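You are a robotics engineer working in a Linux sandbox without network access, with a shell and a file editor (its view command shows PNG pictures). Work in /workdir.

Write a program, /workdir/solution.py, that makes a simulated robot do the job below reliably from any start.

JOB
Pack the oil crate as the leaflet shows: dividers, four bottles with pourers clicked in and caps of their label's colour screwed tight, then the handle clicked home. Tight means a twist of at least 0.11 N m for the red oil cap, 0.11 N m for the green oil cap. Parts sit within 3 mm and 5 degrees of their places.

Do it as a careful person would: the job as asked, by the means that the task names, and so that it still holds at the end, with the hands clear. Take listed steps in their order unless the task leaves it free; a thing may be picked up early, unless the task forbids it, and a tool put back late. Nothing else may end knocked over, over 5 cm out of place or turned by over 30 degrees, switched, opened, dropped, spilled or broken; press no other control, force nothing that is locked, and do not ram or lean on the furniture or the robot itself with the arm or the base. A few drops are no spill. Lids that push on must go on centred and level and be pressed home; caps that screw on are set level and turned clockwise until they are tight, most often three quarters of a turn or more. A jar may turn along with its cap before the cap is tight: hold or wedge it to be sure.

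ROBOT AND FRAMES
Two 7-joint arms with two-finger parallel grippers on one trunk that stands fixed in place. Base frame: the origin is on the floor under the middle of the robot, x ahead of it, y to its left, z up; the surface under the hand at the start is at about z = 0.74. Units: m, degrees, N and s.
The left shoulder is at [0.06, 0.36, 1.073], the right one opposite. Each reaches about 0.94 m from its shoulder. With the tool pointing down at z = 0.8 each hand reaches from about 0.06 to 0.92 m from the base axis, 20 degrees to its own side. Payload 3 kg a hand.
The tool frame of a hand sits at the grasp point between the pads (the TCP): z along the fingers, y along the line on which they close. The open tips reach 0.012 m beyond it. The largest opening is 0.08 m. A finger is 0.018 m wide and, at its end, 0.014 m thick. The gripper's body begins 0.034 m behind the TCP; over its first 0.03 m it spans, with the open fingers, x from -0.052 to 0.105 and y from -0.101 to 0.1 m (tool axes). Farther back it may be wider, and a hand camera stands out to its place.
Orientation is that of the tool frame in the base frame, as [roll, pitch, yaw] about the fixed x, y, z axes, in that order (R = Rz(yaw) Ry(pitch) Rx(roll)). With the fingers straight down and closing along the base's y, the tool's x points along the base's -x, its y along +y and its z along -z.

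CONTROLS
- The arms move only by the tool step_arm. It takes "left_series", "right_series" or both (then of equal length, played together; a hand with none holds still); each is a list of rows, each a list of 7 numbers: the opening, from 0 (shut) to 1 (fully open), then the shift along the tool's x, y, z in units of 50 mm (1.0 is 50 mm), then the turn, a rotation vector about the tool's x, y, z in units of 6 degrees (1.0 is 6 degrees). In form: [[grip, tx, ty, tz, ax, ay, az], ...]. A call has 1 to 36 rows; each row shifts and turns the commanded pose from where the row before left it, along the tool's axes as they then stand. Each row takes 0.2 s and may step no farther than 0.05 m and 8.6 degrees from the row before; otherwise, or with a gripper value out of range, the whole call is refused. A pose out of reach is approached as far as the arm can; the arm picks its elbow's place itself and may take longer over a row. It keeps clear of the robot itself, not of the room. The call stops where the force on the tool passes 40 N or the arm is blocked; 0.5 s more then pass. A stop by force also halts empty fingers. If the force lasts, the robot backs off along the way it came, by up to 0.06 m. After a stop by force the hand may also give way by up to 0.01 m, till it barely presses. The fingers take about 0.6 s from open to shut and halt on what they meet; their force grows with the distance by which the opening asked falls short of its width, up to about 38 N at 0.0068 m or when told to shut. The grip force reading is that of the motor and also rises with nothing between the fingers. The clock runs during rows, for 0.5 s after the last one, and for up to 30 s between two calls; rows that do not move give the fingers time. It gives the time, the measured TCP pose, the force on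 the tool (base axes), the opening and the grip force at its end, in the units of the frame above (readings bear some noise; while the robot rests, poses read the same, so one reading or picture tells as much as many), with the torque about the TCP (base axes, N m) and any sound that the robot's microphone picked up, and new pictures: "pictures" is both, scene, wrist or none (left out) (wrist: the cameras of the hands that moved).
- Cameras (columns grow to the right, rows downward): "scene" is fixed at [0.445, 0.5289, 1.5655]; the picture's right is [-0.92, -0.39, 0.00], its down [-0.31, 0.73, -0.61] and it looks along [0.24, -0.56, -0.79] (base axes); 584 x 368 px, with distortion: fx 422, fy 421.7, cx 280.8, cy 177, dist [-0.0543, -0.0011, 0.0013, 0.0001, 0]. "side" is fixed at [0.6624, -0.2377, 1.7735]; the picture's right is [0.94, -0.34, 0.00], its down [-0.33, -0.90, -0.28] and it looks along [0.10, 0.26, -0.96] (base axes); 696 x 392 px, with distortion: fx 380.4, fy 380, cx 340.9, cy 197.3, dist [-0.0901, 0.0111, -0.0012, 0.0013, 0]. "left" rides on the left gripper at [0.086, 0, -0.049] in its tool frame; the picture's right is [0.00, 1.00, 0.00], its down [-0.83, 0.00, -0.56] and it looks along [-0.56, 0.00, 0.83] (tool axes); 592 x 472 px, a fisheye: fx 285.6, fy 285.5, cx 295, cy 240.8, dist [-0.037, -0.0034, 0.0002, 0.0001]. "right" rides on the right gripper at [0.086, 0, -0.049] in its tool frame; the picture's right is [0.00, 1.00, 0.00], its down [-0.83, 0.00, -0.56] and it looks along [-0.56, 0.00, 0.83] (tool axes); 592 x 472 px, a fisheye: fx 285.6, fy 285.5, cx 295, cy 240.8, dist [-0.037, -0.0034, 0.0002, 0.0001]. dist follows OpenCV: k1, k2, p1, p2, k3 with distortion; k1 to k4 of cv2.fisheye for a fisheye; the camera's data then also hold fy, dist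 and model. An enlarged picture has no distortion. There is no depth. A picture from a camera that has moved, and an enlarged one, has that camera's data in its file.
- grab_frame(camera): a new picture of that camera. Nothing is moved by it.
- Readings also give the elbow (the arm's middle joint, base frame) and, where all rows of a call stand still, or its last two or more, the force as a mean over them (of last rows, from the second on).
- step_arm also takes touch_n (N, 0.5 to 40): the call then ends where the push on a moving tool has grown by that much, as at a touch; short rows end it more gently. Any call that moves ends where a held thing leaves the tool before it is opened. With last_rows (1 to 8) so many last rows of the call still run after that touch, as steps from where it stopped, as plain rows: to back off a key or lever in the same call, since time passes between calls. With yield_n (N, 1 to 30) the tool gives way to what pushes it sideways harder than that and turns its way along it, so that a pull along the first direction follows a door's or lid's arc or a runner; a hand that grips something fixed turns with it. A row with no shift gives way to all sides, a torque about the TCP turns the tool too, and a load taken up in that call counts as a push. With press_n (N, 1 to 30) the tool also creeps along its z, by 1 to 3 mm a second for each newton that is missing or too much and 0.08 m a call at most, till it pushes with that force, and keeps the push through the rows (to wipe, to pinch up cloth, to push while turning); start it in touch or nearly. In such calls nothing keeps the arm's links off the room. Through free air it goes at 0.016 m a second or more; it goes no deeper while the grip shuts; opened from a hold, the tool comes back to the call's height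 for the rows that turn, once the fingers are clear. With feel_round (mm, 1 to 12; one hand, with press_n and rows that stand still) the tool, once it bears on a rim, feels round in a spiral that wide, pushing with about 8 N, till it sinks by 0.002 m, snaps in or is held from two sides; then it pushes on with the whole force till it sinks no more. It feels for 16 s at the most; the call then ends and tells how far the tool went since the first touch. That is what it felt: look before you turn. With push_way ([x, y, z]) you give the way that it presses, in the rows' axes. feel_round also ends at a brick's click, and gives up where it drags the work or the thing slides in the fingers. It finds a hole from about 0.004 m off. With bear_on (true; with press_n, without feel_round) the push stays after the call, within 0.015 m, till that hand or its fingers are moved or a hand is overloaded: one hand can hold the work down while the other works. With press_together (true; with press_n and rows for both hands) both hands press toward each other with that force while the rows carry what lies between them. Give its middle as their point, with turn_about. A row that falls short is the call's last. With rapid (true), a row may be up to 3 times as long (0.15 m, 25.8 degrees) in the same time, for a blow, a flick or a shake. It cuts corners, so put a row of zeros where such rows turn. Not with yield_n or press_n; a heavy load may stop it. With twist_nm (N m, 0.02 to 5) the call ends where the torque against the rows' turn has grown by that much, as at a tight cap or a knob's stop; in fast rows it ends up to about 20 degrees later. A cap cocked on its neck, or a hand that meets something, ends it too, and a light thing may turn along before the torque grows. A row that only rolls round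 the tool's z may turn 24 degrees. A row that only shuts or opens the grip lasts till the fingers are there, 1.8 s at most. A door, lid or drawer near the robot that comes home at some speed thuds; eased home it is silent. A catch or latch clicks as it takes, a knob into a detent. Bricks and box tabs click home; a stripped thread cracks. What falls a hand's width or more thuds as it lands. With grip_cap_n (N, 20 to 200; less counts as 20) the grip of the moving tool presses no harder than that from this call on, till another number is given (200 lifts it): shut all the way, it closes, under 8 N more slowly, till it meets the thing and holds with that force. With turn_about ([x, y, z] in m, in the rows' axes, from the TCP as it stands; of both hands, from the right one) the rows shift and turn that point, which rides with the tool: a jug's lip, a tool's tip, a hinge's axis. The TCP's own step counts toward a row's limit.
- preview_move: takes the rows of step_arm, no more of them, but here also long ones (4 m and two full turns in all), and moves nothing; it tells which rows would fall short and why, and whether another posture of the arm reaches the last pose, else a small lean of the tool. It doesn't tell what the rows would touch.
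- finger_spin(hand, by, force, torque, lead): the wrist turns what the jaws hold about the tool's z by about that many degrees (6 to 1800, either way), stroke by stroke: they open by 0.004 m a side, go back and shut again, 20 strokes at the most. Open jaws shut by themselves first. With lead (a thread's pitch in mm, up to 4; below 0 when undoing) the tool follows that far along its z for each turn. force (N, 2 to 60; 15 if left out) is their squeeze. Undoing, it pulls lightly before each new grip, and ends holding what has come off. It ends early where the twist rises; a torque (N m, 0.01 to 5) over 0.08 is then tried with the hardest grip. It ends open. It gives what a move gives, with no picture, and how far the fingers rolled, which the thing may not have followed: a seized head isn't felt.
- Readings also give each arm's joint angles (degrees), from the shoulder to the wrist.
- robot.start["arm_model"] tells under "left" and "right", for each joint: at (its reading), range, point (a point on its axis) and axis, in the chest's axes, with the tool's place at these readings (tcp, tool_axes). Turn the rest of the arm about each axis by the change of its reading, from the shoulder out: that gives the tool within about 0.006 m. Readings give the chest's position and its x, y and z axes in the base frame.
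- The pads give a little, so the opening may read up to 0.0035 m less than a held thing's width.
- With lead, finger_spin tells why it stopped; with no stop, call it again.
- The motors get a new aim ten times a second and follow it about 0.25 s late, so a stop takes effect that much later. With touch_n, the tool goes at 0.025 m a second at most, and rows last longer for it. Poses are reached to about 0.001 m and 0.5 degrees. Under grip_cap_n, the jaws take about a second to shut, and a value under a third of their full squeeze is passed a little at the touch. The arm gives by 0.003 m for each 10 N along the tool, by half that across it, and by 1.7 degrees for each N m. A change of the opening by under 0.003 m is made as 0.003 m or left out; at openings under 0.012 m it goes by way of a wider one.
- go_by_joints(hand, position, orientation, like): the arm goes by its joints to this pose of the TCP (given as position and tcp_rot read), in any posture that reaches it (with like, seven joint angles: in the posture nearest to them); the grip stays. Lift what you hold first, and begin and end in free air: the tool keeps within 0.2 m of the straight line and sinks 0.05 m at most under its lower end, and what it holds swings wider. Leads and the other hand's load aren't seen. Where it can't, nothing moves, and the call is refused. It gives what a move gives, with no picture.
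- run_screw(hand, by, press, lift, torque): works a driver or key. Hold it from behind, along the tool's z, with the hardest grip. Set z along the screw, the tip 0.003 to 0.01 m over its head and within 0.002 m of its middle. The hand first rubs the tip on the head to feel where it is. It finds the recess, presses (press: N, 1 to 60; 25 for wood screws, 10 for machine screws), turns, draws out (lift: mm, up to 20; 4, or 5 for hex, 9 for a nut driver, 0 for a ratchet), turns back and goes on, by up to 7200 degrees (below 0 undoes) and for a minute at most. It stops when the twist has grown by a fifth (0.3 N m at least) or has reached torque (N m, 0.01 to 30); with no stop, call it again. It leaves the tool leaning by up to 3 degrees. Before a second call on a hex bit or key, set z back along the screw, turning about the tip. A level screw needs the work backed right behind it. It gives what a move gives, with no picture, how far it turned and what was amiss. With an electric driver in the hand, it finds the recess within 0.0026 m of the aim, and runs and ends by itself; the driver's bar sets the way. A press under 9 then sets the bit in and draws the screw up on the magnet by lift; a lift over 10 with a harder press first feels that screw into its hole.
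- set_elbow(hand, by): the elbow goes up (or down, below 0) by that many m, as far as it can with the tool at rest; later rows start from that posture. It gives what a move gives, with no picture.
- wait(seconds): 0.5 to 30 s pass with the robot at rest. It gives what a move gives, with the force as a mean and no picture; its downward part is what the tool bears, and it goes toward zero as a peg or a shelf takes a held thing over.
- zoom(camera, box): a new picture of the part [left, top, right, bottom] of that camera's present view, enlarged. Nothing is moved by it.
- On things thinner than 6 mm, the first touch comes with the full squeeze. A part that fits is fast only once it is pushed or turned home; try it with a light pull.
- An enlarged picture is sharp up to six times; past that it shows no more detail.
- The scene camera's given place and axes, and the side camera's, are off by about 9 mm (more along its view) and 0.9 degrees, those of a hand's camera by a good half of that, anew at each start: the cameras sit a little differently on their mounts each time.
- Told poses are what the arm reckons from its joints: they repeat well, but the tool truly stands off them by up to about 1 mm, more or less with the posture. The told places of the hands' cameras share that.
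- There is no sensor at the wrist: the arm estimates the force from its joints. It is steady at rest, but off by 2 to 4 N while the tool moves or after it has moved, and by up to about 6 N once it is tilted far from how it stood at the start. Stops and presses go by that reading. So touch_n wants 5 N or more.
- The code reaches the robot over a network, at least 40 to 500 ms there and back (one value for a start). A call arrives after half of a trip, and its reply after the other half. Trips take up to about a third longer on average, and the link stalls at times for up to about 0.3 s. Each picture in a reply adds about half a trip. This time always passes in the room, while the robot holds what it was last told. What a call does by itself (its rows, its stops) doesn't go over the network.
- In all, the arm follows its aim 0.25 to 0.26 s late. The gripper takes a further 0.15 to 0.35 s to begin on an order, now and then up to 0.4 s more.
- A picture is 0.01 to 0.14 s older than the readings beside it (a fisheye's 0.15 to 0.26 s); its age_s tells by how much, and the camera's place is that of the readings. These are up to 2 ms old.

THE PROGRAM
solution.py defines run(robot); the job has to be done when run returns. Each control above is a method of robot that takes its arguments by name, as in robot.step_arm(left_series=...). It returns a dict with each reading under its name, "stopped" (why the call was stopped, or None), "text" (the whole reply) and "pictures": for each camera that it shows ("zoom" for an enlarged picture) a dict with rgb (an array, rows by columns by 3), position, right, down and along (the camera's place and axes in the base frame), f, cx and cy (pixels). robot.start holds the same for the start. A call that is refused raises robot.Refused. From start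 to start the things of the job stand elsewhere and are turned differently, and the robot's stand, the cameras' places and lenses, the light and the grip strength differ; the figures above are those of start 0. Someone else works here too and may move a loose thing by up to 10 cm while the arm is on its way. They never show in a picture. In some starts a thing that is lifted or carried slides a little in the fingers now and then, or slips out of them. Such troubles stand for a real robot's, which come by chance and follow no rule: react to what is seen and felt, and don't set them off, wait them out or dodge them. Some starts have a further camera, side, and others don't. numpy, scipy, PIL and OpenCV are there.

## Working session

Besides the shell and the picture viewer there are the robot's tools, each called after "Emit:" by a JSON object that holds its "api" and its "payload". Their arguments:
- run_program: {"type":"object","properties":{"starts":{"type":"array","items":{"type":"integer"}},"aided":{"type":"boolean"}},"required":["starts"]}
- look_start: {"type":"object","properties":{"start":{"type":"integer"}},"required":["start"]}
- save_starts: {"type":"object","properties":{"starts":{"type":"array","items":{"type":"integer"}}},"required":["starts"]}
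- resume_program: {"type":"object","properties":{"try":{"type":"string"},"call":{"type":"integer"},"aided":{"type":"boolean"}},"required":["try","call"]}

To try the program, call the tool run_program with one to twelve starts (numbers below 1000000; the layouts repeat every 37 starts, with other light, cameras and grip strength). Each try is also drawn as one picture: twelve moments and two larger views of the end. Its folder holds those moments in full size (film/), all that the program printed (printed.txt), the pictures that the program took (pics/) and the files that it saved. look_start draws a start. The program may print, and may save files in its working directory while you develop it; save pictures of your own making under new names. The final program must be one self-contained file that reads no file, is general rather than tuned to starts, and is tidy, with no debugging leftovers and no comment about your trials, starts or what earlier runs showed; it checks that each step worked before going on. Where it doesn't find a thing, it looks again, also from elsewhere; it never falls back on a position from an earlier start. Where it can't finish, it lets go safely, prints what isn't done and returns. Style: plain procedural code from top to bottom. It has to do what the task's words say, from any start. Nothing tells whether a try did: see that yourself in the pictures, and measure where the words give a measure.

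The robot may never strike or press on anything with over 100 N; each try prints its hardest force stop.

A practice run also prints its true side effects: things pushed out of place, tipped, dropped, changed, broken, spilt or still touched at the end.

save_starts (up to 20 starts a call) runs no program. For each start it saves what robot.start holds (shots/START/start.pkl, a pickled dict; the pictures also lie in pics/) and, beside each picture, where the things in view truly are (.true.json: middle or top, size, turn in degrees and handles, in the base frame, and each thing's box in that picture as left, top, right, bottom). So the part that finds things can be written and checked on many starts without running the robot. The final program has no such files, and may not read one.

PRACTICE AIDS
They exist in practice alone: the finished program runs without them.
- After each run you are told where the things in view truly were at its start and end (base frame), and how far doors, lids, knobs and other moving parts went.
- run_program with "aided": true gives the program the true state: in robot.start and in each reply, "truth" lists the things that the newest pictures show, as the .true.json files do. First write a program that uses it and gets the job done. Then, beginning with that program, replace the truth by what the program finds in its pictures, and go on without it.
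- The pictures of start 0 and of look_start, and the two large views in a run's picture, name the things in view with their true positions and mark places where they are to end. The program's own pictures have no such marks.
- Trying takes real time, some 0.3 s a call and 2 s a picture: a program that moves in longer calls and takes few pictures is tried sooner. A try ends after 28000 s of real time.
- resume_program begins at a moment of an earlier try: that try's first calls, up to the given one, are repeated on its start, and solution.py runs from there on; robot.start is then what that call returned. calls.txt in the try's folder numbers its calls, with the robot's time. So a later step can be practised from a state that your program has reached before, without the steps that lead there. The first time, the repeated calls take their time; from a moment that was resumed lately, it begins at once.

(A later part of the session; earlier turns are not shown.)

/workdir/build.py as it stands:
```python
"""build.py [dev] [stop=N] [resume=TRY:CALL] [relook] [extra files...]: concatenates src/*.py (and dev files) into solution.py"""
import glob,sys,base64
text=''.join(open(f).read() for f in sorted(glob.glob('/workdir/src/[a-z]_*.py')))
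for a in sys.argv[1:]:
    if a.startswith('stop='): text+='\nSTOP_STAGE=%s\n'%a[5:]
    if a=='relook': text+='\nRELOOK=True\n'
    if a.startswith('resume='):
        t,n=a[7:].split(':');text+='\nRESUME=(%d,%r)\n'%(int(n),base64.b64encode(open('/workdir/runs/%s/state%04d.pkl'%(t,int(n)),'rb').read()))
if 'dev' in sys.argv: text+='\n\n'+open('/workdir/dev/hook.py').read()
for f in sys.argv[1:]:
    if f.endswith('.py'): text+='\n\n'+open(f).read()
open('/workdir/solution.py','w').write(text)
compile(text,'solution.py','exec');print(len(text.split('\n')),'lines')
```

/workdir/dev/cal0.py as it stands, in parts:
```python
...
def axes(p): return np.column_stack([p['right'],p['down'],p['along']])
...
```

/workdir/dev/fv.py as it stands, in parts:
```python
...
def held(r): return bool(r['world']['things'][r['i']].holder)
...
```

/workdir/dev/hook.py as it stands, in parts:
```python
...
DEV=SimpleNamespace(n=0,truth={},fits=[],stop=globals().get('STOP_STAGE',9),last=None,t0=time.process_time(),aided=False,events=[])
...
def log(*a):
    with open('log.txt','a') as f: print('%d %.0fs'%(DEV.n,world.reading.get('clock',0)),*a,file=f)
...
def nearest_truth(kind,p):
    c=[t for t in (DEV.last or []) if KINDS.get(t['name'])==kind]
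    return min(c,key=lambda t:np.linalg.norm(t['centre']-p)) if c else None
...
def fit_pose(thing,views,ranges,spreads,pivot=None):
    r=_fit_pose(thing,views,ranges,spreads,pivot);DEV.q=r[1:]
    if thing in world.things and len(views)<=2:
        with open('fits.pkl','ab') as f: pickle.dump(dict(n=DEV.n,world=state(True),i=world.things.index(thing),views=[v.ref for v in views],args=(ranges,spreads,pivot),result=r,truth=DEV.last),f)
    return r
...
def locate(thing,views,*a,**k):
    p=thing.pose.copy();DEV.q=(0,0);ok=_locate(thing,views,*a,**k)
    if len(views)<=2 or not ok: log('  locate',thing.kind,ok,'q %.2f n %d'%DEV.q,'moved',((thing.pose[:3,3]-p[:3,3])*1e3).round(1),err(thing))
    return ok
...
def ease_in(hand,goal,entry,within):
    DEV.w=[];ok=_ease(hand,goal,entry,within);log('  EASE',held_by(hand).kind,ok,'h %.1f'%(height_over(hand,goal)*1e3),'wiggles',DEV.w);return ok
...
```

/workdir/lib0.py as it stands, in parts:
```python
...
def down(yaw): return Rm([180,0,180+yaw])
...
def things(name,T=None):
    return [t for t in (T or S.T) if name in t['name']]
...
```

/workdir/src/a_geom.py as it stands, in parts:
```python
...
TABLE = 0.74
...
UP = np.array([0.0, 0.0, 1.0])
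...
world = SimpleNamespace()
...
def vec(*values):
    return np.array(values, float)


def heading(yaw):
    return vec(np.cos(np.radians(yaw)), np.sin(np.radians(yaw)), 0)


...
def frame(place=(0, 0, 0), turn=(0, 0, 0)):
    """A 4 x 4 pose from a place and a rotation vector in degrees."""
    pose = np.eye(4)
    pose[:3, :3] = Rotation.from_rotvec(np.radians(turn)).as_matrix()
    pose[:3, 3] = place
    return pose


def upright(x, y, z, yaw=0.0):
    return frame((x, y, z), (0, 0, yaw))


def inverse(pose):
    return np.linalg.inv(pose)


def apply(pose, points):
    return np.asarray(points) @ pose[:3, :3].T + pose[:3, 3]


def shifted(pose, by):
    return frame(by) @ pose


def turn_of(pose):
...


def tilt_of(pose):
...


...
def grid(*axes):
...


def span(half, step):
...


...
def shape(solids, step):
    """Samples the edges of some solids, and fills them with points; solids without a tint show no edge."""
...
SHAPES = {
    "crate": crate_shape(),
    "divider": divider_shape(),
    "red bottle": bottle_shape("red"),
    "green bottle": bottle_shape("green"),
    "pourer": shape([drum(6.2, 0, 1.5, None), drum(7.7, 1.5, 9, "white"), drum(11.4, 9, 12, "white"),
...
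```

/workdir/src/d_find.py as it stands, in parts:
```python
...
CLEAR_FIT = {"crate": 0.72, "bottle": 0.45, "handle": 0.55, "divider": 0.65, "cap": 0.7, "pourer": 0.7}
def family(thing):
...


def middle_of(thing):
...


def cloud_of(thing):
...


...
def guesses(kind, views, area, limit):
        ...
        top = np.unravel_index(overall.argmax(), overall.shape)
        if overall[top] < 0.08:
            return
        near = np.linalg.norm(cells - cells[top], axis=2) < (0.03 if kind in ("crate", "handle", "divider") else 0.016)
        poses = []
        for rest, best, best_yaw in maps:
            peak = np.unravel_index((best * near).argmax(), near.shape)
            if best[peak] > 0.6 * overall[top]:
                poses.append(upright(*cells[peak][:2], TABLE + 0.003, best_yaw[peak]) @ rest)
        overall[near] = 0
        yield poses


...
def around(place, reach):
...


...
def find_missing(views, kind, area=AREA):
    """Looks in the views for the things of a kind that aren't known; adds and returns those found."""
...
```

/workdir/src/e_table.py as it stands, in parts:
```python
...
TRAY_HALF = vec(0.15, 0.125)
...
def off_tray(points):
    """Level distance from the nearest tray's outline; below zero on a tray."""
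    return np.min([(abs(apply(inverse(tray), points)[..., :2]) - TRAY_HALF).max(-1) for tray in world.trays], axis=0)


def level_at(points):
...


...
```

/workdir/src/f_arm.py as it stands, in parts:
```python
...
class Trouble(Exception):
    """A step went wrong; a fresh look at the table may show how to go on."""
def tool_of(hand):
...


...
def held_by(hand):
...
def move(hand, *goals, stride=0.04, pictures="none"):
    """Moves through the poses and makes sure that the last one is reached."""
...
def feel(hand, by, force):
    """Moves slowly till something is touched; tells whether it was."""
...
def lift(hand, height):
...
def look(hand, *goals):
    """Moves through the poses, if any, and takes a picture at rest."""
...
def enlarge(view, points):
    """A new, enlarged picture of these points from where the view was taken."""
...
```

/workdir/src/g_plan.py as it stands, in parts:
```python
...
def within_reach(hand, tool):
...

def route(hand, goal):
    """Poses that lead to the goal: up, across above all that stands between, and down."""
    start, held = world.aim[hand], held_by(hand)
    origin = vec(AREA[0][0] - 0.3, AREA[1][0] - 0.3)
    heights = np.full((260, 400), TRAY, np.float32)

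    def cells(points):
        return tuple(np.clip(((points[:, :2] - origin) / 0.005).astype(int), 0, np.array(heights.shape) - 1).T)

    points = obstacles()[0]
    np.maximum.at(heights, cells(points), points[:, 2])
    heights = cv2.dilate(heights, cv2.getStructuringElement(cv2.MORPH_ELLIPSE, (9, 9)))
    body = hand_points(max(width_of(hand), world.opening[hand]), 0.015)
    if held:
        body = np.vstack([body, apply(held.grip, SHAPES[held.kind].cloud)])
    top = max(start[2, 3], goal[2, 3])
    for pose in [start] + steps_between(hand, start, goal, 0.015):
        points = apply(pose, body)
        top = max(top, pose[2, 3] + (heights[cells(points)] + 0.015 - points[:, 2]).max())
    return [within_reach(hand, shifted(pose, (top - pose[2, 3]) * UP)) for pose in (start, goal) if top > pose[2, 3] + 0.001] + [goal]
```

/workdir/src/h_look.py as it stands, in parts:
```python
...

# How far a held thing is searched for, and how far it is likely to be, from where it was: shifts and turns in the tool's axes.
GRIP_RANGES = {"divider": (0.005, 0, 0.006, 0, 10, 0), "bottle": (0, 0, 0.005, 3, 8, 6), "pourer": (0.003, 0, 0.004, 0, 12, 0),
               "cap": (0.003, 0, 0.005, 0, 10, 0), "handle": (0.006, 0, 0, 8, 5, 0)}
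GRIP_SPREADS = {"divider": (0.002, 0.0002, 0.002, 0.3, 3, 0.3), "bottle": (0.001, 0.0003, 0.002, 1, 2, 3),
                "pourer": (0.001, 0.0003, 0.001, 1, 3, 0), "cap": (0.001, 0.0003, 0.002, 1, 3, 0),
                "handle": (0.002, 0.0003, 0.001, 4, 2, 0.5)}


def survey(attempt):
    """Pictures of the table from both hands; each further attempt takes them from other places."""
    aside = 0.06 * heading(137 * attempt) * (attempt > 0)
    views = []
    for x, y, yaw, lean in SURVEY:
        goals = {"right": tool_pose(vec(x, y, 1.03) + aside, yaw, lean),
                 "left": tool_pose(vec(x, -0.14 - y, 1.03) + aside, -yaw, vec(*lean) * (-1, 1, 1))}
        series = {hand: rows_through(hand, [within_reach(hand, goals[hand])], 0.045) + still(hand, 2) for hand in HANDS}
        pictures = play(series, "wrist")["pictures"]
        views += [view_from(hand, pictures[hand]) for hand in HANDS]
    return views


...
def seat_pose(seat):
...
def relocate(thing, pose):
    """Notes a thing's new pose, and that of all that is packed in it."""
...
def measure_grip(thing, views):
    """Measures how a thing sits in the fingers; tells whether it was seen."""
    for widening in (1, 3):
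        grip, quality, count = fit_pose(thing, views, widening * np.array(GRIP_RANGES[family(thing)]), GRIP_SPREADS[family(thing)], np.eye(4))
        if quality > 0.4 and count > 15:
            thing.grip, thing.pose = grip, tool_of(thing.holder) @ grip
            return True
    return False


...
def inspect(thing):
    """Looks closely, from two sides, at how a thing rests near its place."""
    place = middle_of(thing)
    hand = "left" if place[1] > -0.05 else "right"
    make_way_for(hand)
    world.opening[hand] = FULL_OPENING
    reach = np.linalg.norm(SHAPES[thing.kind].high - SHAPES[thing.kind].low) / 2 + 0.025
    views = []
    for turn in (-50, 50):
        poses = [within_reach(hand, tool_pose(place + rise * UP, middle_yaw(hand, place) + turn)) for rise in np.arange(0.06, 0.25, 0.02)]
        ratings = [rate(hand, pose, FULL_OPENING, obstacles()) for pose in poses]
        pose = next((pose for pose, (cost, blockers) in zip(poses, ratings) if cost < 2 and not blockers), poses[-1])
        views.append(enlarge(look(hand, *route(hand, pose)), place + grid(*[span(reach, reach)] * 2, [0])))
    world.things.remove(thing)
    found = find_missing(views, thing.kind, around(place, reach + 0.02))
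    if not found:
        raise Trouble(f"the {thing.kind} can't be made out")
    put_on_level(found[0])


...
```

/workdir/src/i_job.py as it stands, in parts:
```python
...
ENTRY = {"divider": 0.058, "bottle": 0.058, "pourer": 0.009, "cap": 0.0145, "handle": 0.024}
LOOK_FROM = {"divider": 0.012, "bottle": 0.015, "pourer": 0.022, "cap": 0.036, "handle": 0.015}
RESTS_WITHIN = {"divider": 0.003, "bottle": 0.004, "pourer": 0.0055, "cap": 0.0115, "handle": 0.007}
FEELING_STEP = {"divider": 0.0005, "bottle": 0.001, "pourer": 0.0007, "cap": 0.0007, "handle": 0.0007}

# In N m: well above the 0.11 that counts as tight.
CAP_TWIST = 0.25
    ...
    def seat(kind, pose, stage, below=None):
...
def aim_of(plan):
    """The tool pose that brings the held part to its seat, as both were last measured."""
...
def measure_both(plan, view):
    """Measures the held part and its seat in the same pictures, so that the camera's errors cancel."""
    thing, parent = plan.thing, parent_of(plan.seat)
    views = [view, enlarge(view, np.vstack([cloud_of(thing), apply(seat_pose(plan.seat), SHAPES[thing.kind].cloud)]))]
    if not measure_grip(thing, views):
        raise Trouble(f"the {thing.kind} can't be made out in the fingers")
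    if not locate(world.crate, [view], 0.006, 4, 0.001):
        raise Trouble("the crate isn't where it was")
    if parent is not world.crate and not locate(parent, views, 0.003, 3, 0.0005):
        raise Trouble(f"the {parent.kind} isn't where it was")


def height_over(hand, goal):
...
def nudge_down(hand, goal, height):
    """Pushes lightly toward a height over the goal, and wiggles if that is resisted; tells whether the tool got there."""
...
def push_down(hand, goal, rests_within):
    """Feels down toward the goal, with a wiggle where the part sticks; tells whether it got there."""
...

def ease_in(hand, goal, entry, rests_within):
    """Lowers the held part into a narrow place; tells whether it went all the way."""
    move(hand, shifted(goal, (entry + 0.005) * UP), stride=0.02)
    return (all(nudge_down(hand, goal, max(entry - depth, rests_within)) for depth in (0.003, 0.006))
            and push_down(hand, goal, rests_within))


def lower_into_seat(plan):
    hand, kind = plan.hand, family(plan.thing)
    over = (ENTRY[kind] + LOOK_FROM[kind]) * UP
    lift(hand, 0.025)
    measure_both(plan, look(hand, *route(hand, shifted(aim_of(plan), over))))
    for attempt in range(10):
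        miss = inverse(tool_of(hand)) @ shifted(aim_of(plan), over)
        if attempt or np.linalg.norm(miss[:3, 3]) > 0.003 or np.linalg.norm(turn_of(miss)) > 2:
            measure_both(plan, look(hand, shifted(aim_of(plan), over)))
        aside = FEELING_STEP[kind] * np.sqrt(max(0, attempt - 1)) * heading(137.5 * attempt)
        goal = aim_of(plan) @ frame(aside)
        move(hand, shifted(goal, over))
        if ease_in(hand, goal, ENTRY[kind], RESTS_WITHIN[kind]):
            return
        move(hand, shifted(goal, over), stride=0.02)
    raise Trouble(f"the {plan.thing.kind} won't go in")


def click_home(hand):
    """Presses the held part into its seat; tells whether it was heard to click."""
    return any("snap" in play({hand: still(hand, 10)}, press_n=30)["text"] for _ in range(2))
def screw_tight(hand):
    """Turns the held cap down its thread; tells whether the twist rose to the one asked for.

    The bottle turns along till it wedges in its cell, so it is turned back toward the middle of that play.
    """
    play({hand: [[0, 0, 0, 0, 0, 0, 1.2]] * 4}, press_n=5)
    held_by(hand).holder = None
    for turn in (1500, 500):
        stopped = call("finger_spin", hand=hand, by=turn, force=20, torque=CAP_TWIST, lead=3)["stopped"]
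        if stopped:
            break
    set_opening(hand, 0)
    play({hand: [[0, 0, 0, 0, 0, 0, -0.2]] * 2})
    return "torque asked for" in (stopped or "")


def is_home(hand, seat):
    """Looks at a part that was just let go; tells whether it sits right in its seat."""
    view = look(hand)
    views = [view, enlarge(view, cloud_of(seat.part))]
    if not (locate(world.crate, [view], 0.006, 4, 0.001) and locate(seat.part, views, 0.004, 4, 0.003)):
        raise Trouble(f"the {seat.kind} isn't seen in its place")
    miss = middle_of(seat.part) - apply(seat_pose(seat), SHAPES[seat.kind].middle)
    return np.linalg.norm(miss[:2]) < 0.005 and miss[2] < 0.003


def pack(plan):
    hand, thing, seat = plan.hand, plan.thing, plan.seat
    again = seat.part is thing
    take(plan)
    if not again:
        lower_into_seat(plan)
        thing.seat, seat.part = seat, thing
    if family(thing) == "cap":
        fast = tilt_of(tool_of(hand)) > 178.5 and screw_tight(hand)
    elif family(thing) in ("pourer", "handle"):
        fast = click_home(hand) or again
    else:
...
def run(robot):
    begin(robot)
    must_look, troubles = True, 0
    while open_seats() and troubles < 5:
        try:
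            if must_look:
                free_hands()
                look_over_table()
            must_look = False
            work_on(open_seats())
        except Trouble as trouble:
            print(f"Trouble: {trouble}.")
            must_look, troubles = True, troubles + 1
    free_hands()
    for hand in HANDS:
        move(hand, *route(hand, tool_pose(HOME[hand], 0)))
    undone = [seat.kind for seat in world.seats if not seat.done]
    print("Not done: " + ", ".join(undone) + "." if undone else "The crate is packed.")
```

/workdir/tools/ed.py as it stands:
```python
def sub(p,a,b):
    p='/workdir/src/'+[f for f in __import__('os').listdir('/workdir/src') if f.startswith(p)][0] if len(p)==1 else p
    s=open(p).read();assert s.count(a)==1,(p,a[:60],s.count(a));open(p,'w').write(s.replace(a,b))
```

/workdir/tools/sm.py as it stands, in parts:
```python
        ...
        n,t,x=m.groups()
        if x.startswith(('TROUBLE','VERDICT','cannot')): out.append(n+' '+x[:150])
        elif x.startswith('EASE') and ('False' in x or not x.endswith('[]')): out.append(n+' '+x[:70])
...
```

```bash
cd /workdir && cp -r src src_v2 && PYTHONPATH=tools python - <<'EOF'
from ed import sub
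sub('e','''    return np.min([(abs(apply(inverse(tray), points)[..., :2]) - TRAY_HALF).max(-1) for tray in world.trays], axis=0)''',
'''    distances = [(abs(apply(inverse(tray), points)[..., :2]) - TRAY_HALF).max(-1) for tray in world.trays]
    return np.min(distances + [np.ones(points.shape[:-1])], axis=0)''')
sub('d','''poses.append(upright(*cells[peak][:2], TABLE + 0.003, best_yaw[peak]) @ rest)''','''poses.append(upright(*cells[peak][:2], level_at(cells[peak]), best_yaw[peak]) @ rest)''')
sub('h','''    reach = np.linalg.norm(SHAPES[thing.kind].high - SHAPES[thing.kind].low) / 2 + 0.025
    views = []''','''    views = []''')
sub('h','''        views.append(enlarge(look(hand, *route(hand, pose)), place + grid(*[span(reach, reach)] * 2, [0])))
    world.things.remove(thing)
    found = find_missing(views, thing.kind, around(place, reach + 0.02))''','''        views.append(look(hand, *route(hand, pose)))
    world.things.remove(thing)
    found = find_missing(views, thing.kind, around(place, 0.06 + SHAPES[thing.kind].high[2] / 2))''')
# grip: as taken, or slid
sub('h','''# How far a held thing is searched for, and how far it is likely to be, from where it was: shifts and turns in the tool's axes.
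GRIP_RANGES = {"divider": (0.005, 0, 0.006, 0, 10, 0), "bottle": (0, 0, 0.005, 3, 8, 6), "pourer": (0.003, 0, 0.004, 0, 12, 0),
               "cap": (0.003, 0, 0.005, 0, 10, 0), "handle": (0.006, 0, 0, 8, 5, 0)}
GRIP_SPREADS = {"divider": (0.002, 0.0002, 0.002, 0.3, 3, 0.3), "bottle": (0.001, 0.0003, 0.002, 1, 2, 3),
                "pourer": (0.001, 0.0003, 0.001, 1, 3, 0), "cap": (0.001, 0.0003, 0.002, 1, 3, 0),
                "handle": (0.002, 0.0003, 0.001, 4, 2, 0.5)}
''','''# How far a held thing is searched for, and how far it is likely to be, from where it was: shifts and turns in the tool's axes.
GRIP_RANGES = {"divider": (0.004, 0, 0.003, 0, 8, 0), "bottle": (0, 0, 0.003, 3, 8, 6), "pourer": (0.003, 0, 0, 0, 12, 0),
               "cap": (0.003, 0, 0, 0, 10, 0), "handle": (0.006, 0, 0, 8, 5, 0)}
GRIP_SPREADS = {"divider": (0.002, 0.0002, 0.001, 0.3, 3, 0.3), "bottle": (0.001, 0.0003, 0.001, 1, 2, 3),
                "pourer": (0.001, 0.0003, 0.0001, 1, 3, 0), "cap": (0.001, 0.0003, 0.0001, 1, 3, 0),
                "handle": (0.002, 0.0003, 0.001, 4, 2, 0.5)}
''')
sub('h','''    for widening in (1, 3):
        grip, quality, count = fit_pose(thing, views, widening * np.array(GRIP_RANGES[family(thing)]), GRIP_SPREADS[family(thing)], np.eye(4))
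        if quality > 0.4 and count > 15:
            thing.grip, thing.pose = grip, tool_of(thing.holder) @ grip
            return True
    return False
''','''    ranges, spreads, before = vec(*GRIP_RANGES[family(thing)]), vec(*GRIP_SPREADS[family(thing)]), thing.grip

    def fit_from(slide):
        thing.grip = slide @ before
        grip, quality, count = fit_pose(thing, views, ranges, spreads, np.eye(4))
        return quality * min(1, count / 20), grip

    quality, grip = fit_from(np.eye(4))
    if quality < CLEAR_FIT[family(thing)]:
        ranges[2], spreads[2] = 0.003, 0.002
        slides = [frame((0, 0, sunk), (0, pitch, 0)) for sunk in (0, 0.005, 0.01, 0.015) for pitch in (-14, 0, 14)]
        quality, grip = max([(quality + 0.1, grip), *map(fit_from, slides)], key=lambda fit: fit[0])
    thing.grip = grip if quality > 0.45 else before
    thing.pose = tool_of(thing.holder) @ thing.grip
    return quality > 0.45
''')
sub('i','''not locate(parent, views, 0.003, 3, 0.0005)''','''not locate(parent, views, 0.003, 3, 0.0001)''')
sub('i','''def ease_in(hand, goal, entry, rests_within):
    """Lowers the held part into a narrow place; tells whether it went all the way."""
    move(hand, shifted(goal, (entry + 0.005) * UP), stride=0.02)
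    return (all(nudge_down(hand, goal, max(entry - depth, rests_within)) for depth in (0.003, 0.006))
            and push_down(hand, goal, rests_within))


def lower_into_seat(plan):
    hand, kind = plan.hand, family(plan.thing)
    over = (ENTRY[kind] + LOOK_FROM[kind]) * UP
    lift(hand, 0.025)
    measure_both(plan, look(hand, *route(hand, shifted(aim_of(plan), over))))
    for attempt in range(10):
        miss = inverse(tool_of(hand)) @ shifted(aim_of(plan), over)
        if attempt or np.linalg.norm(miss[:3, 3]) > 0.003 or np.linalg.norm(turn_of(miss)) > 2:
            measure_both(plan, look(hand, shifted(aim_of(plan), over)))
        aside = FEELING_STEP[kind] * np.sqrt(max(0, attempt - 1)) * heading(137.5 * attempt)
        goal = aim_of(plan) @ frame(aside)
        move(hand, shifted(goal, over))
        if ease_in(hand, goal, ENTRY[kind], RESTS_WITHIN[kind]):
            return
        move(hand, shifted(goal, over), stride=0.02)
    raise Trouble(f"the {plan.thing.kind} won't go in")
''','''def ease_in(hand, goal, entry, rests_within):
    """Lowers the held part into a narrow place; tells whether it went all the way."""
    if family(held_by(hand)) == "cap":
        feel(hand, -(height_over(hand, goal) + 0.002) * UP, 6)
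        return height_over(hand, goal) < rests_within
    if feel(hand, (entry + 0.004 - height_over(hand, goal)) * UP, 8):
        return False
    return (all(nudge_down(hand, goal, max(entry - depth, rests_within)) for depth in (0.003, 0.006))
            and push_down(hand, goal, rests_within))


def lower_into_seat(plan):
    hand, kind = plan.hand, family(plan.thing)
    over = (ENTRY[kind] + LOOK_FROM[kind]) * UP
    packed = np.vstack([cloud_of(thing) for thing in world.things if thing.seat or thing is world.crate])
    lift(hand, 0.025)
    clear = shifted(aim_of(plan), (packed[:, 2].max() + 0.03 - seat_pose(plan.seat)[2, 3] + 0.056 * (tilt_of(seat_pose(plan.seat)) > 90)) * UP)
    measure_both(plan, look(hand, *route(hand, within_reach(hand, clear))))
    for aside in FEELING_STEP[kind] * np.array(FEELING_ROUND[:ATTEMPTS[kind]]):
        measure_both(plan, look(hand, *route_down(hand, shifted(aim_of(plan), over))))
        goal = aim_of(plan) @ frame((*aside, 0))
        move(hand, shifted(goal, over))
        if ease_in(hand, goal, ENTRY[kind], RESTS_WITHIN[kind]):
            return
        move(hand, shifted(goal, over), stride=0.02)
    raise Trouble(f"the {plan.thing.kind} won't go in")
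''')
sub('i','''FEELING_STEP = {"divider": 0.0005, "bottle": 0.001, "pourer": 0.0007, "cap": 0.0007, "handle": 0.0007}
''','''FEELING_STEP = {"divider": 0.0005, "bottle": 0.001, "pourer": 0.001, "cap": 0.001, "handle": 0.001}
FEELING_ROUND = [(0, 0), (0, 0), (1, 0), (-1, 0), (0, 1), (0, -1), (2, 0), (-2, 0)]
ATTEMPTS = {"divider": 2, "bottle": 4, "pourer": 6, "cap": 8, "handle": 4}
''')
sub('g','''def route(hand, goal):''','''def route_down(hand, goal):
    """Poses that lead to a goal close by: level till over it, then down."""
    return [shifted(goal, max(0, world.aim[hand][2, 3] - goal[2, 3]) * UP), goal]


def route(hand, goal):''')
sub('g','''        body = np.vstack([body, apply(held.grip, SHAPES[held.kind].cloud)])''','''        body = np.vstack([body, apply(held.grip, SHAPES[held.kind].cloud) + 0.012 * UP])''')
sub('i','''    for turn in (1500, 500):
        stopped = call("finger_spin", hand=hand, by=turn, force=20, torque=CAP_TWIST, lead=3)["stopped"]''','''    for turn in (1500, 600):
        stopped = call("finger_spin", hand=hand, by=turn, force=10, torque=CAP_TWIST, lead=3)["stopped"]''')
sub('i','''    view = look(hand)
    views = [view, enlarge(view, cloud_of(seat.part))]
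    if not (locate(world.crate, [view], 0.006, 4, 0.001) and locate(seat.part, views, 0.004, 4, 0.003)):
        raise Trouble(f"the {seat.kind} isn't seen in its place")
    miss = middle_of(seat.part) - apply(seat_pose(seat), SHAPES[seat.kind].middle)
    return np.linalg.norm(miss[:2]) < 0.005 and miss[2] < 0.003
''','''    view = look(hand)
    views = [view, enlarge(view, cloud_of(seat.part))]
    if family(seat.part) == "cap":
        about_cap = upright(*tool_of(hand)[:3, 3]) @ upright(0, 0, 0, 0)
        relocate(world.crate, fit_pose(world.crate, [view], (0.002, 0.002, 0, 0, 0, 28), (0.003, 0.003, 0.0005, 0, 0, 4), about_cap)[0])
    if not (locate(world.crate, [view], 0.006, 4, 0.001) and locate(seat.part, views, 0.004, 4, 0.003)):
        raise Trouble(f"the {seat.kind} isn't seen in its place")
    miss = middle_of(seat.part) - apply(seat_pose(seat), SHAPES[seat.kind].middle)
    if np.linalg.norm(miss[:2]) > 0.005 or miss[2] > 0.003:
        return False
    if not locate(shifted_down(seat.part, miss[2]), views, 0.002, 2, 0.0001):
        return False
    return True


def shifted_down(thing, by):
    relocate(thing, shifted(thing.pose, -by * UP))
    return thing
''')
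sub('i','troubles < 5','troubles < 8')
EOF
cat >> dev/hook.py <<'EOF'
_call=call
DEV.seen={}
def call(control,**k):
    r=_call(control,**k)
    if 'truth' in r and r.get('pictures') and control!='zoom':
        for t in world.things:
            x=nearest_truth(t.kind,middle_of(t))
            if x and not t.seat and 0.012<np.linalg.norm(x['centre']-middle_of(t))<.13 and DEV.seen.get(id(t))!=tuple(x['centre']) and (t.holder or not any(np.linalg.norm(x['centre']-middle_of(o))<.008 for o in world.things)):
                DEV.seen[id(t)]=tuple(x['centre']);log('TRUTH',t.kind,t.holder,'off by',((x['centre']-middle_of(t))*1e3).round(),'tilt',x['tilt'])
    return r
EOF
sed -i "s/('TROUBLE','VERDICT','cannot')/('TROUBLE','VERDICT','cannot','TRUTH')/" tools/sm.py
python build.py dev
```

```text
1922 lines
```

```bash
cd /workdir && PYTHONPATH=tools python - <<'EOF'
from ed import sub
sub('i','''    clear = shifted(aim_of(plan), (packed[:, 2].max() + 0.03 - seat_pose(plan.seat)[2, 3] + 0.056 * (tilt_of(seat_pose(plan.seat)) > 90)) * UP)
''','''    clear = shifted(aim_of(plan), (packed[:, 2].max() + 0.03 - cloud_in(plan.seat)[:, 2].min()) * UP)
''')
sub('i','''np.vstack([cloud_of(thing), apply(seat_pose(plan.seat), SHAPES[thing.kind].cloud)])''','''np.vstack([cloud_of(thing), cloud_in(plan.seat)])''')
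sub('h','''def open_seats():''','''def cloud_in(seat):
    return apply(seat_pose(seat), SHAPES[seat.kind].cloud)


def open_seats():''')
sub('i','''        about_cap = upright(*tool_of(hand)[:3, 3]) @ upright(0, 0, 0, 0)
        relocate(world.crate, fit_pose(world.crate, [view], (0.002, 0.002, 0, 0, 0, 28), (0.003, 0.003, 0.0005, 0, 0, 4), about_cap)[0])
''','''        about_cap = frame(tool_of(hand)[:3, 3])
        relocate(world.crate, fit_pose(world.crate, [view], (0.003, 0.003, 0, 0, 0, 24), (0.003, 0.003, 0.0005, 0, 0, 4), about_cap)[0])
''')
sub('i','''    if np.linalg.norm(miss[:2]) > 0.005 or miss[2] > 0.003:
        return False
    if not locate(shifted_down(seat.part, miss[2]), views, 0.002, 2, 0.0001):
        return False
    return True


def shifted_down(thing, by):
    relocate(thing, shifted(thing.pose, -by * UP))
    return thing
''','''    if np.linalg.norm(miss[:2]) > 0.005 or miss[2] > 0.003:
        return False
    relocate(seat.part, shifted(seat.part.pose, -miss[2] * UP))
    return True
''')
EOF
python build.py dev
```

```text
1920 lines
```

Emit:
{"api": "run_program", "payload": {"starts": [18,6,5,13,14,15,16,17], "aided": true}}

```text
start 18: the program ran to its end; ended at 946 s after 326 calls; force stops 0; side effects: none; picture: runs/029_start18/film.png
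truly, at the start (base frame, m): oil gift crate middle [0.759, -0.035, 0.773], turned 44.0 degrees; slotted divider middle [0.795, 0.235, 0.773], turned -90.0 degrees; slotted divider middle [0.84, 0.235, 0.773], turned -90.0 degrees; sesame oil bottle middle [0.681, 0.312, 0.809], turned -173.0 degrees; sesame oil bottle middle [0.721, -0.336, 0.809], turned -92.0 degrees; perilla oil bottle middle [0.735, 0.151, 0.809], turned -48.0 degrees; perilla oil bottle middle [0.706, -0.266, 0.809], turned -175.0 degrees; oil pourer middle [0.623, 0.4, 0.75], turned 12.0 degrees; red oil cap middle [0.62, 0.15, 0.76], turned -90.0 degrees; oil pourer middle [0.67, -0.336, 0.756], turned 6.0 degrees; red oil cap middle [0.626, -0.086, 0.755], turned 147.0 degrees; oil pourer middle [0.554, 0.185, 0.751], turned 127.0 degrees; green oil cap middle [0.604, 0.297, 0.76], turned -143.0 degrees; oil pourer middle [0.631, -0.211, 0.756], turned -168.0 degrees; green oil cap middle [0.685, -0.392, 0.76], turned 54.0 degrees; crate handle middle [0.832, -0.289, 0.825], turned -92.0 degrees
truly, at the end (base frame, m): oil gift crate middle [0.7, 0.0, 0.773], turned 55.0 degrees; slotted divider middle [0.699, 0.0, 0.776], turned -125.0 degrees; slotted divider middle [0.843, 0.26, 0.773], turned -90.0 degrees; sesame oil bottle middle [0.684, 0.312, 0.809], turned -173.0 degrees; sesame oil bottle middle [0.721, -0.336, 0.809], turned -92.0 degrees; perilla oil bottle middle [0.738, 0.151, 0.809], turned -48.0 degrees; perilla oil bottle middle [0.706, -0.266, 0.809], turned -175.0 degrees; oil pourer middle [0.571, 0.434, 0.751], turned -53.0 degrees; red oil cap middle [0.623, 0.151, 0.76], turned -90.0 degrees; oil pourer middle [0.67, -0.336, 0.756], turned 6.0 degrees; red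 oil cap middle [0.626, -0.086, 0.755], turned 147.0 degrees; oil pourer middle [0.554, 0.185, 0.751], turned 127.0 degrees; green oil cap middle [0.607, 0.297, 0.76], turned -143.0 degrees; oil pourer middle [0.631, -0.211, 0.756], turned -168.0 degrees; green oil cap middle [0.685, -0.392, 0.76], turned 54.0 degrees; crate handle middle [0.832, -0.289, 0.825], turned -92.0 degrees
Trouble: the pourer can't be made out.
Trouble: the pourer can't be made out.
Trouble: the pourer can't be made out.
Trouble: the pourer can't be made out.
Trouble: the divider won't go in.
Trouble: the divider won't go in.
Trouble: the divider won't go in.
Trouble: the divider won't go in.
Not done: divider, green bottle, red bottle, green bottle, red bottle, pourer, pourer, pourer, pourer, green cap, red cap, green cap, red cap, handle.
VERDICT 16 14

start 6: the program ran to its end; ended at 1542 s after 492 calls; force stops 0; side effects: none; picture: runs/029_start6/film.png
truly, at the start (base frame, m): oil gift crate middle [0.732, -0.173, 0.773], turned 56.0 degrees; slotted divider middle [0.795, 0.085, 0.773], turned -90.0 degrees; slotted divider middle [0.84, 0.085, 0.773], turned -90.0 degrees; sesame oil bottle middle [0.745, 0.148, 0.809], turned 28.0 degrees; sesame oil bottle middle [0.738, -0.484, 0.809], turned -169.0 degrees; perilla oil bottle middle [0.688, 0.012, 0.809], turned -120.0 degrees; perilla oil bottle middle [0.733, -0.368, 0.809], turned 162.0 degrees; oil pourer middle [0.621, 0.137, 0.756], turned 25.0 degrees; red oil cap middle [0.601, 0.053, 0.76], turned -144.0 degrees; oil pourer middle [0.729, -0.427, 0.756], turned 178.0 degrees; red oil cap middle [0.649, -0.358, 0.76], turned -6.0 degrees; oil pourer middle [0.537, -0.022, 0.75],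 turned -138.0 degrees; green oil cap middle [0.595, 0.192, 0.76], turned -128.0 degrees; oil pourer middle [0.662, -0.451, 0.756], turned 132.0 degrees; green oil cap middle [0.559, -0.336, 0.755], turned 142.0 degrees; crate handle middle [0.833, -0.436, 0.825], turned -92.0 degrees
truly, at the end (base frame, m): oil gift crate middle [0.603, -0.128, 0.773], turned 3.0 degrees; slotted divider middle [0.603, -0.128, 0.776], turned -87.0 degrees; sesame oil bottle middle [0.628, -0.1, 0.812], turned 3.0 degrees; sesame oil bottle middle [0.576, -0.103, 0.812], turned -177.0 degrees; perilla oil bottle middle [0.578, -0.156, 0.812], turned -176.0 degrees; perilla oil bottle middle [0.63, -0.154, 0.812], turned -177.0 degrees; red oil cap middle [0.628, -0.1, 0.879], turned 175.0 degrees; red oil cap middle [0.576, -0.103, 0.879], turned -32.0 degrees; green oil cap middle [0.578, -0.156, 0.879], turned -152.0 degrees; green oil cap middle [0.63, -0.154, 0.879], turned -179.0 degrees; crate handle middle [0.603, -0.128, 0.856], turned -177.0 degrees; handle tray middle [0.728, -0.433, 0.752], turned -92.0 degrees
Trouble: the pourer can't be made out.
Trouble: the pourer can't be made out.
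Trouble: the crate isn't where it was.
Trouble: the hand met something on its way to the pourer.
Trouble: the hand met something on its way to the pourer.
The crate is packed.
VERDICT 17 []

start 5: the program ran to its end; ended at 1013 s after 446 calls; force stops 0; side effects: none; picture: runs/029_start5/film.png
truly, at the start (base frame, m): oil gift crate middle [0.642, 0.004, 0.773], turned 103.0 degrees; slotted divider middle [0.695, 0.285, 0.773], turned -90.0 degrees; slotted divider middle [0.74, 0.285, 0.773], turned -90.0 degrees; sesame oil bottle middle [0.625, 0.319, 0.809], turned 6.0 degrees; sesame oil bottle middle [0.627, -0.287, 0.809], turned 3.0 degrees; perilla oil bottle middle [0.62, 0.194, 0.809], turned 68.0 degrees; perilla oil bottle middle [0.654, -0.205, 0.809], turned 116.0 degrees; oil pourer middle [0.562, 0.344, 0.756], turned -45.0 degrees; red oil cap middle [0.537, 0.214, 0.76], turned -124.0 degrees; oil pourer middle [0.55, -0.253, 0.756], turned -90.0 degrees; red oil cap middle [0.52, -0.14, 0.76], turned -90.0 degrees; oil pourer middle [0.447, 0.242, 0.751], turned -63.0 degrees; green oil cap middle [0.496, 0.303, 0.76], turned 27.0 degrees; oil pourer middle [0.582, -0.184, 0.756], turned 25.0 degrees; green oil cap middle [0.492, -0.252, 0.76], turned -33.0 degrees; crate handle middle [0.73, -0.225, 0.825], turned -90.0 degrees
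truly, at the end (base frame, m): oil gift crate middle [0.643, 0.004, 0.773], turned 103.0 degrees; slotted divider middle [0.643, 0.004, 0.776], turned -77.0 degrees; slotted divider middle [0.643, 0.004, 0.776], turned -166.0 degrees; sesame oil bottle middle [0.623, -0.028, 0.812], turned -77.0 degrees; sesame oil bottle middle [0.61, 0.022, 0.812], turned 103.0 degrees; perilla oil bottle middle [0.663, 0.037, 0.812], turned 103.0 degrees; perilla oil bottle middle [0.675, -0.016, 0.812], turned 103.0 degrees; oil pourer middle [0.61, 0.022, 0.879], turned -49.0 degrees; red oil cap middle [0.537, 0.214, 0.76], turned -124.0 degrees; oil pourer middle [0.559, -0.245, 0.756], turned -88.0 degrees; red oil cap middle [0.52, -0.14, 0.76], turned -90.0 degrees; oil pourer middle [0.663, 0.037, 0.879], turned -65.0 degrees; green oil cap middle [0.496, 0.303, 0.76], turned 27.0 degrees; oil pourer middle [0.623, -0.028, 0.879], turned 21.0 degrees; green oil cap middle [0.492, -0.252, 0.76], turned -33.0 degrees; crate handle middle [0.73, -0.225, 0.825], turned -90.0 degrees
Trouble: the pourer won't go in.
Trouble: the fingers didn't close well on the pourer.
Trouble: the fingers didn't close well on the pourer.
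Trouble: the fingers didn't close well on the pourer.
Trouble: the fingers didn't close well on the pourer.
Trouble: the fingers didn't close well on the pourer.
Trouble: the pourer won't go in.
Trouble: the pourer won't go in.
Not done: pourer, green cap, red cap, green cap, red cap, handle.
VERDICT 15 6

start 13: the program ran to its end; ended at 1085 s after 415 calls; force stops 0; side effects: none; picture: runs/029_start13/film.png
truly, at the start (base frame, m): oil gift crate middle [0.69, -0.073, 0.773], turned -176.0 degrees; slotted divider middle [0.695, 0.185, 0.773], turned -90.0 degrees; slotted divider middle [0.74, 0.185, 0.773], turned -90.0 degrees; sesame oil bottle middle [0.645, 0.273, 0.809], turned -104.0 degrees; sesame oil bottle middle [0.61, -0.382, 0.809], turned -89.0 degrees; perilla oil bottle middle [0.594, 0.113, 0.809], turned 59.0 degrees; perilla oil bottle middle [0.619, -0.315, 0.809], turned -109.0 degrees; oil pourer middle [0.55, 0.213, 0.756], turned -90.0 degrees; red oil cap middle [0.496, 0.192, 0.76], turned 135.0 degrees; oil pourer middle [0.539, -0.362, 0.756], turned -89.0 degrees; red oil cap middle [0.518, -0.147, 0.755], turned 117.0 degrees; oil pourer middle [0.457, 0.123, 0.751], turned -130.0 degrees; green oil cap middle [0.54, 0.269, 0.76], turned -150.0 degrees; oil pourer middle [0.538, -0.306, 0.756], turned -89.0 degrees; green oil cap middle [0.491, -0.312, 0.76], turned 83.0 degrees; crate handle middle [0.719, -0.33, 0.825], turned -89.0 degrees
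truly, at the end (base frame, m): oil gift crate middle [0.646, -0.052, 0.773], turned 132.0 degrees; slotted divider middle [0.646, -0.051, 0.776], turned -138.0 degrees; sesame oil bottle middle [0.648, -0.014, 0.812], turned 132.0 degrees; sesame oil bottle middle [0.684, -0.055, 0.812], turned -48.0 degrees; perilla oil bottle middle [0.609, -0.049, 0.812], turned -48.0 degrees; perilla oil bottle middle [0.644, -0.089, 0.812], turned -47.0 degrees; red oil cap middle [0.648, -0.014, 0.879], turned 133.0 degrees; red oil cap middle [0.684, -0.055, 0.879], turned 54.0 degrees; green oil cap middle [0.609, -0.049, 0.879], turned -168.0 degrees; green oil cap middle [0.644, -0.089, 0.879], turned 156.0 degrees; crate handle middle [0.646, -0.052, 0.856], turned -48.0 degrees; handle tray middle [0.614, -0.332, 0.752], turned -89.0 degrees
Trouble: the divider won't go in.
The crate is packed.
VERDICT 16 []

start 14: the program ran to its end; ended at 962 s after 347 calls; force stops 0; side effects: none; picture: runs/029_start14/film.png
truly, at the start (base frame, m): oil gift crate middle [0.795, -0.03, 0.773], turned -10.0 degrees; slotted divider middle [0.8, 0.254, 0.773], turned -91.0 degrees; slotted divider middle [0.845, 0.254, 0.773], turned -91.0 degrees; sesame oil bottle middle [0.734, 0.322, 0.809], turned -163.0 degrees; sesame oil bottle middle [0.707, -0.329, 0.809], turned -15.0 degrees; perilla oil bottle middle [0.73, 0.217, 0.809], turned 89.0 degrees; perilla oil bottle middle [0.651, -0.192, 0.809], turned -18.0 degrees; oil pourer middle [0.566, 0.087, 0.751], turned -111.0 degrees; red oil cap middle [0.646, 0.224, 0.76], turned -137.0 degrees; oil pourer middle [0.62, -0.296, 0.756], turned -86.0 degrees; red oil cap middle [0.61,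 -0.128, 0.755], turned 60.0 degrees; oil pourer middle [0.552, 0.129, 0.751], turned -7.0 degrees; green oil cap middle [0.658, 0.281, 0.76], turned -163.0 degrees; oil pourer middle [0.711, -0.198, 0.756], turned 43.0 degrees; green oil cap middle [0.62, -0.36, 0.76], turned -90.0 degrees; crate handle middle [0.83, -0.275, 0.825], turned -90.0 degrees
truly, at the end (base frame, m): oil gift crate middle [0.685, -0.016, 0.773], turned -39.0 degrees; slotted divider middle [0.685, -0.017, 0.776], turned -129.0 degrees; sesame oil bottle middle [0.69, -0.054, 0.812], turned 143.0 degrees; sesame oil bottle middle [0.647, -0.02, 0.812], turned -39.0 degrees; perilla oil bottle middle [0.681, 0.021, 0.812], turned -37.0 degrees; perilla oil bottle middle [0.722, -0.013, 0.812], turned -39.0 degrees; red oil cap middle [0.69, -0.054, 0.879], turned -160.0 degrees; red oil cap middle [0.647, -0.02, 0.879], turned 66.0 degrees; green oil cap middle [0.722, -0.013, 0.879], turned 175.0 degrees; green oil cap middle [0.681, 0.021, 0.879], turned -52.0 degrees; crate handle middle [0.685, -0.016, 0.856], turned -38.0 degrees
The crate is packed.
VERDICT 15 []

start 15: the program ran to its end; ended at 1014 s after 358 calls; force stops 0; side effects: none; picture: runs/029_start15/film.png
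truly, at the start (base frame, m): oil gift crate middle [0.682, -0.103, 0.773], turned 75.0 degrees; slotted divider middle [0.695, 0.185, 0.773], turned -90.0 degrees; slotted divider middle [0.74, 0.185, 0.773], turned -90.0 degrees; sesame oil bottle middle [0.581, 0.256, 0.809], turned 105.0 degrees; sesame oil bottle middle [0.621, -0.373, 0.809], turned 116.0 degrees; perilla oil bottle middle [0.62, 0.153, 0.809], turned -22.0 degrees; perilla oil bottle middle [0.647, -0.274, 0.809], turned -48.0 degrees; oil pourer middle [0.604, 0.329, 0.751], turned 23.0 degrees; red oil cap middle [0.492, 0.154, 0.76], turned 48.0 degrees; oil pourer middle [0.531, -0.332, 0.756], turned -148.0 degrees; red oil cap middle [0.523, -0.258, 0.76], turned -96.0 degrees; oil pourer middle [0.556, 0.131, 0.756], turned -48.0 degrees; green oil cap middle [0.452, 0.223, 0.755], turned 18.0 degrees; oil pourer middle [0.51, -0.13, 0.751], turned -173.0 degrees; green oil cap middle [0.49, -0.38, 0.76], turned -63.0 degrees; crate handle middle [0.723, -0.365, 0.825], turned -96.0 degrees
truly, at the end (base frame, m): oil gift crate middle [0.678, -0.037, 0.773], turned 37.0 degrees; slotted divider middle [0.679, -0.037, 0.776], turned -53.0 degrees; sesame oil bottle middle [0.641, -0.031, 0.812], turned 38.0 degrees; sesame oil bottle middle [0.684, -0.001, 0.812], turned -143.0 degrees; perilla oil bottle middle [0.716, -0.043, 0.812], turned 37.0 degrees; perilla oil bottle middle [0.672, -0.074, 0.812], turned 37.0 degrees; red oil cap middle [0.684, -0.001, 0.879], turned 41.0 degrees; red oil cap middle [0.641, -0.031, 0.879], turned -88.0 degrees; green oil cap middle [0.716, -0.043, 0.879], turned -82.0 degrees; green oil cap middle [0.672, -0.074, 0.879], turned -70.0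 degrees; crate handle middle [0.678, -0.037, 0.856], turned -143.0 degrees; handle tray middle [0.618, -0.354, 0.752], turned -96.0 degrees
Trouble: the crate isn't where it was.
The crate is packed.
VERDICT 17 []

start 16: the program ran to its end; ended at 1236 s after 437 calls; force stops 1, the hardest at 40 N; side effects: none; picture: runs/029_start16/film.png
truly, at the start (base frame, m): oil gift crate middle [0.792, -0.115, 0.773], turned -22.0 degrees; slotted divider middle [0.785, 0.15, 0.773], turned -88.0 degrees; slotted divider middle [0.83, 0.151, 0.773], turned -88.0 degrees; sesame oil bottle middle [0.709, 0.197, 0.809], turned -88.0 degrees; sesame oil bottle middle [0.651, -0.346, 0.809], turned 94.0 degrees; perilla oil bottle middle [0.737, 0.074, 0.809], turned -65.0 degrees; perilla oil bottle middle [0.759, -0.4, 0.809], turned -118.0 degrees; oil pourer middle [0.567, -0.012, 0.751], turned 78.0 degrees; red oil cap middle [0.651, 0.06, 0.76], turned -146.0 degrees; oil pourer middle [0.65, -0.403, 0.756], turned -90.0 degrees; red oil cap middle [0.71, -0.323, 0.76], turned 25.0 degrees; oil pourer middle [0.626, 0.146, 0.756], turned -13.0 degrees; green oil cap middle [0.621, 0.218, 0.76], turned 57.0 degrees; oil pourer middle [0.624, -0.23, 0.751], turned 47.0 degrees; green oil cap middle [0.612, -0.522, 0.755], turned 46.0 degrees; crate handle middle [0.83, -0.375, 0.825], turned -90.0 degrees
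truly, at the end (base frame, m): oil gift crate middle [0.616, -0.128, 0.773], turned -15.0 degrees; slotted divider middle [0.616, -0.128, 0.776], turned 165.0 degrees; slotted divider middle [0.616, -0.128, 0.776], turned -105.0 degrees; sesame oil bottle middle [0.583, -0.146, 0.812], turned 164.0 degrees; sesame oil bottle middle [0.634, -0.16, 0.812], turned 165.0 degrees; perilla oil bottle middle [0.649, -0.11, 0.812], turned -15.0 degrees; perilla oil bottle middle [0.597, -0.095, 0.812], turned -13.0 degrees; red oil cap middle [0.583, -0.146, 0.879], turned 153.0 degrees; red oil cap middle [0.634, -0.16, 0.879], turned 23.0 degrees; green oil cap middle [0.649, -0.11, 0.879], turned 56.0 degrees; green oil cap middle [0.597, -0.095, 0.879], turned -13.0 degrees; crate handle middle [0.616, -0.128, 0.856], turned 165.0 degrees; handle tray middle [0.725, -0.375, 0.752], turned -90.0 degrees
Trouble: the pourer isn't where it was.
Trouble: the pourer isn't where it was.
Trouble: the arm was stopped: stopped in row 1 (right hand): the force on the tool passed its limit at 40 N (the readings are from after the stop); the commanded pose is now the measured one.
The crate is packed.
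VERDICT 16 []

start 17: the program ran to its end; ended at 1227 s after 463 calls; force stops 0; side effects: none; picture: runs/029_start17/film.png
truly, at the start (base frame, m): oil gift crate middle [0.735, -0.164, 0.773], turned -103.0 degrees; slotted divider middle [0.795, 0.085, 0.773], turned -90.0 degrees; slotted divider middle [0.84, 0.085, 0.773], turned -90.0 degrees; sesame oil bottle middle [0.746, 0.146, 0.809], turned -69.0 degrees; sesame oil bottle middle [0.72, -0.475, 0.809], turned -90.0 degrees; perilla oil bottle middle [0.743, 0.035, 0.809], turned -39.0 degrees; perilla oil bottle middle [0.752, -0.4, 0.809], turned -104.0 degrees; oil pourer middle [0.56, 0.222, 0.751], turned 28.0 degrees; red oil cap middle [0.658, 0.014, 0.76], turned -167.0 degrees; oil pourer middle [0.616, -0.444, 0.756], turned -152.0 degrees; red oil cap middle [0.633, -0.334, 0.76], turned 142.0 degrees; oil pourer middle [0.597, 0.043, 0.756], turned 63.0 degrees; green oil cap middle [0.659, 0.117, 0.76], turned 65.0 degrees; oil pourer middle [0.624, -0.206, 0.751], turned -75.0 degrees; green oil cap middle [0.657, -0.523, 0.76], turned 103.0 degrees; crate handle middle [0.83, -0.425, 0.825], turned -90.0 degrees
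truly, at the end (base frame, m): oil gift crate middle [0.601, -0.12, 0.773], turned -107.0 degrees; slotted divider middle [0.601, -0.12, 0.776], turned -17.0 degrees; sesame oil bottle middle [0.584, -0.087, 0.812], turned -106.0 degrees; sesame oil bottle middle [0.568, -0.138, 0.812], turned -108.0 degrees; perilla oil bottle middle [0.618, -0.154, 0.812], turned -106.0 degrees; perilla oil bottle middle [0.634, -0.103, 0.812], turned -108.0 degrees; red oil cap middle [0.584, -0.087, 0.879], turned -141.0 degrees; red oil cap middle [0.568, -0.138, 0.879], turned 75.0 degrees; green oil cap middle [0.634, -0.103, 0.879], turned 31.0 degrees; green oil cap middle [0.618, -0.154, 0.879], turned 132.0 degrees; crate handle middle [0.601, -0.12, 0.856], turned -107.0 degrees; handle tray middle [0.725, -0.425, 0.752], turned -90.0 degrees
Trouble: the crate isn't where it was.
The crate is packed.
VERDICT 17 []
```

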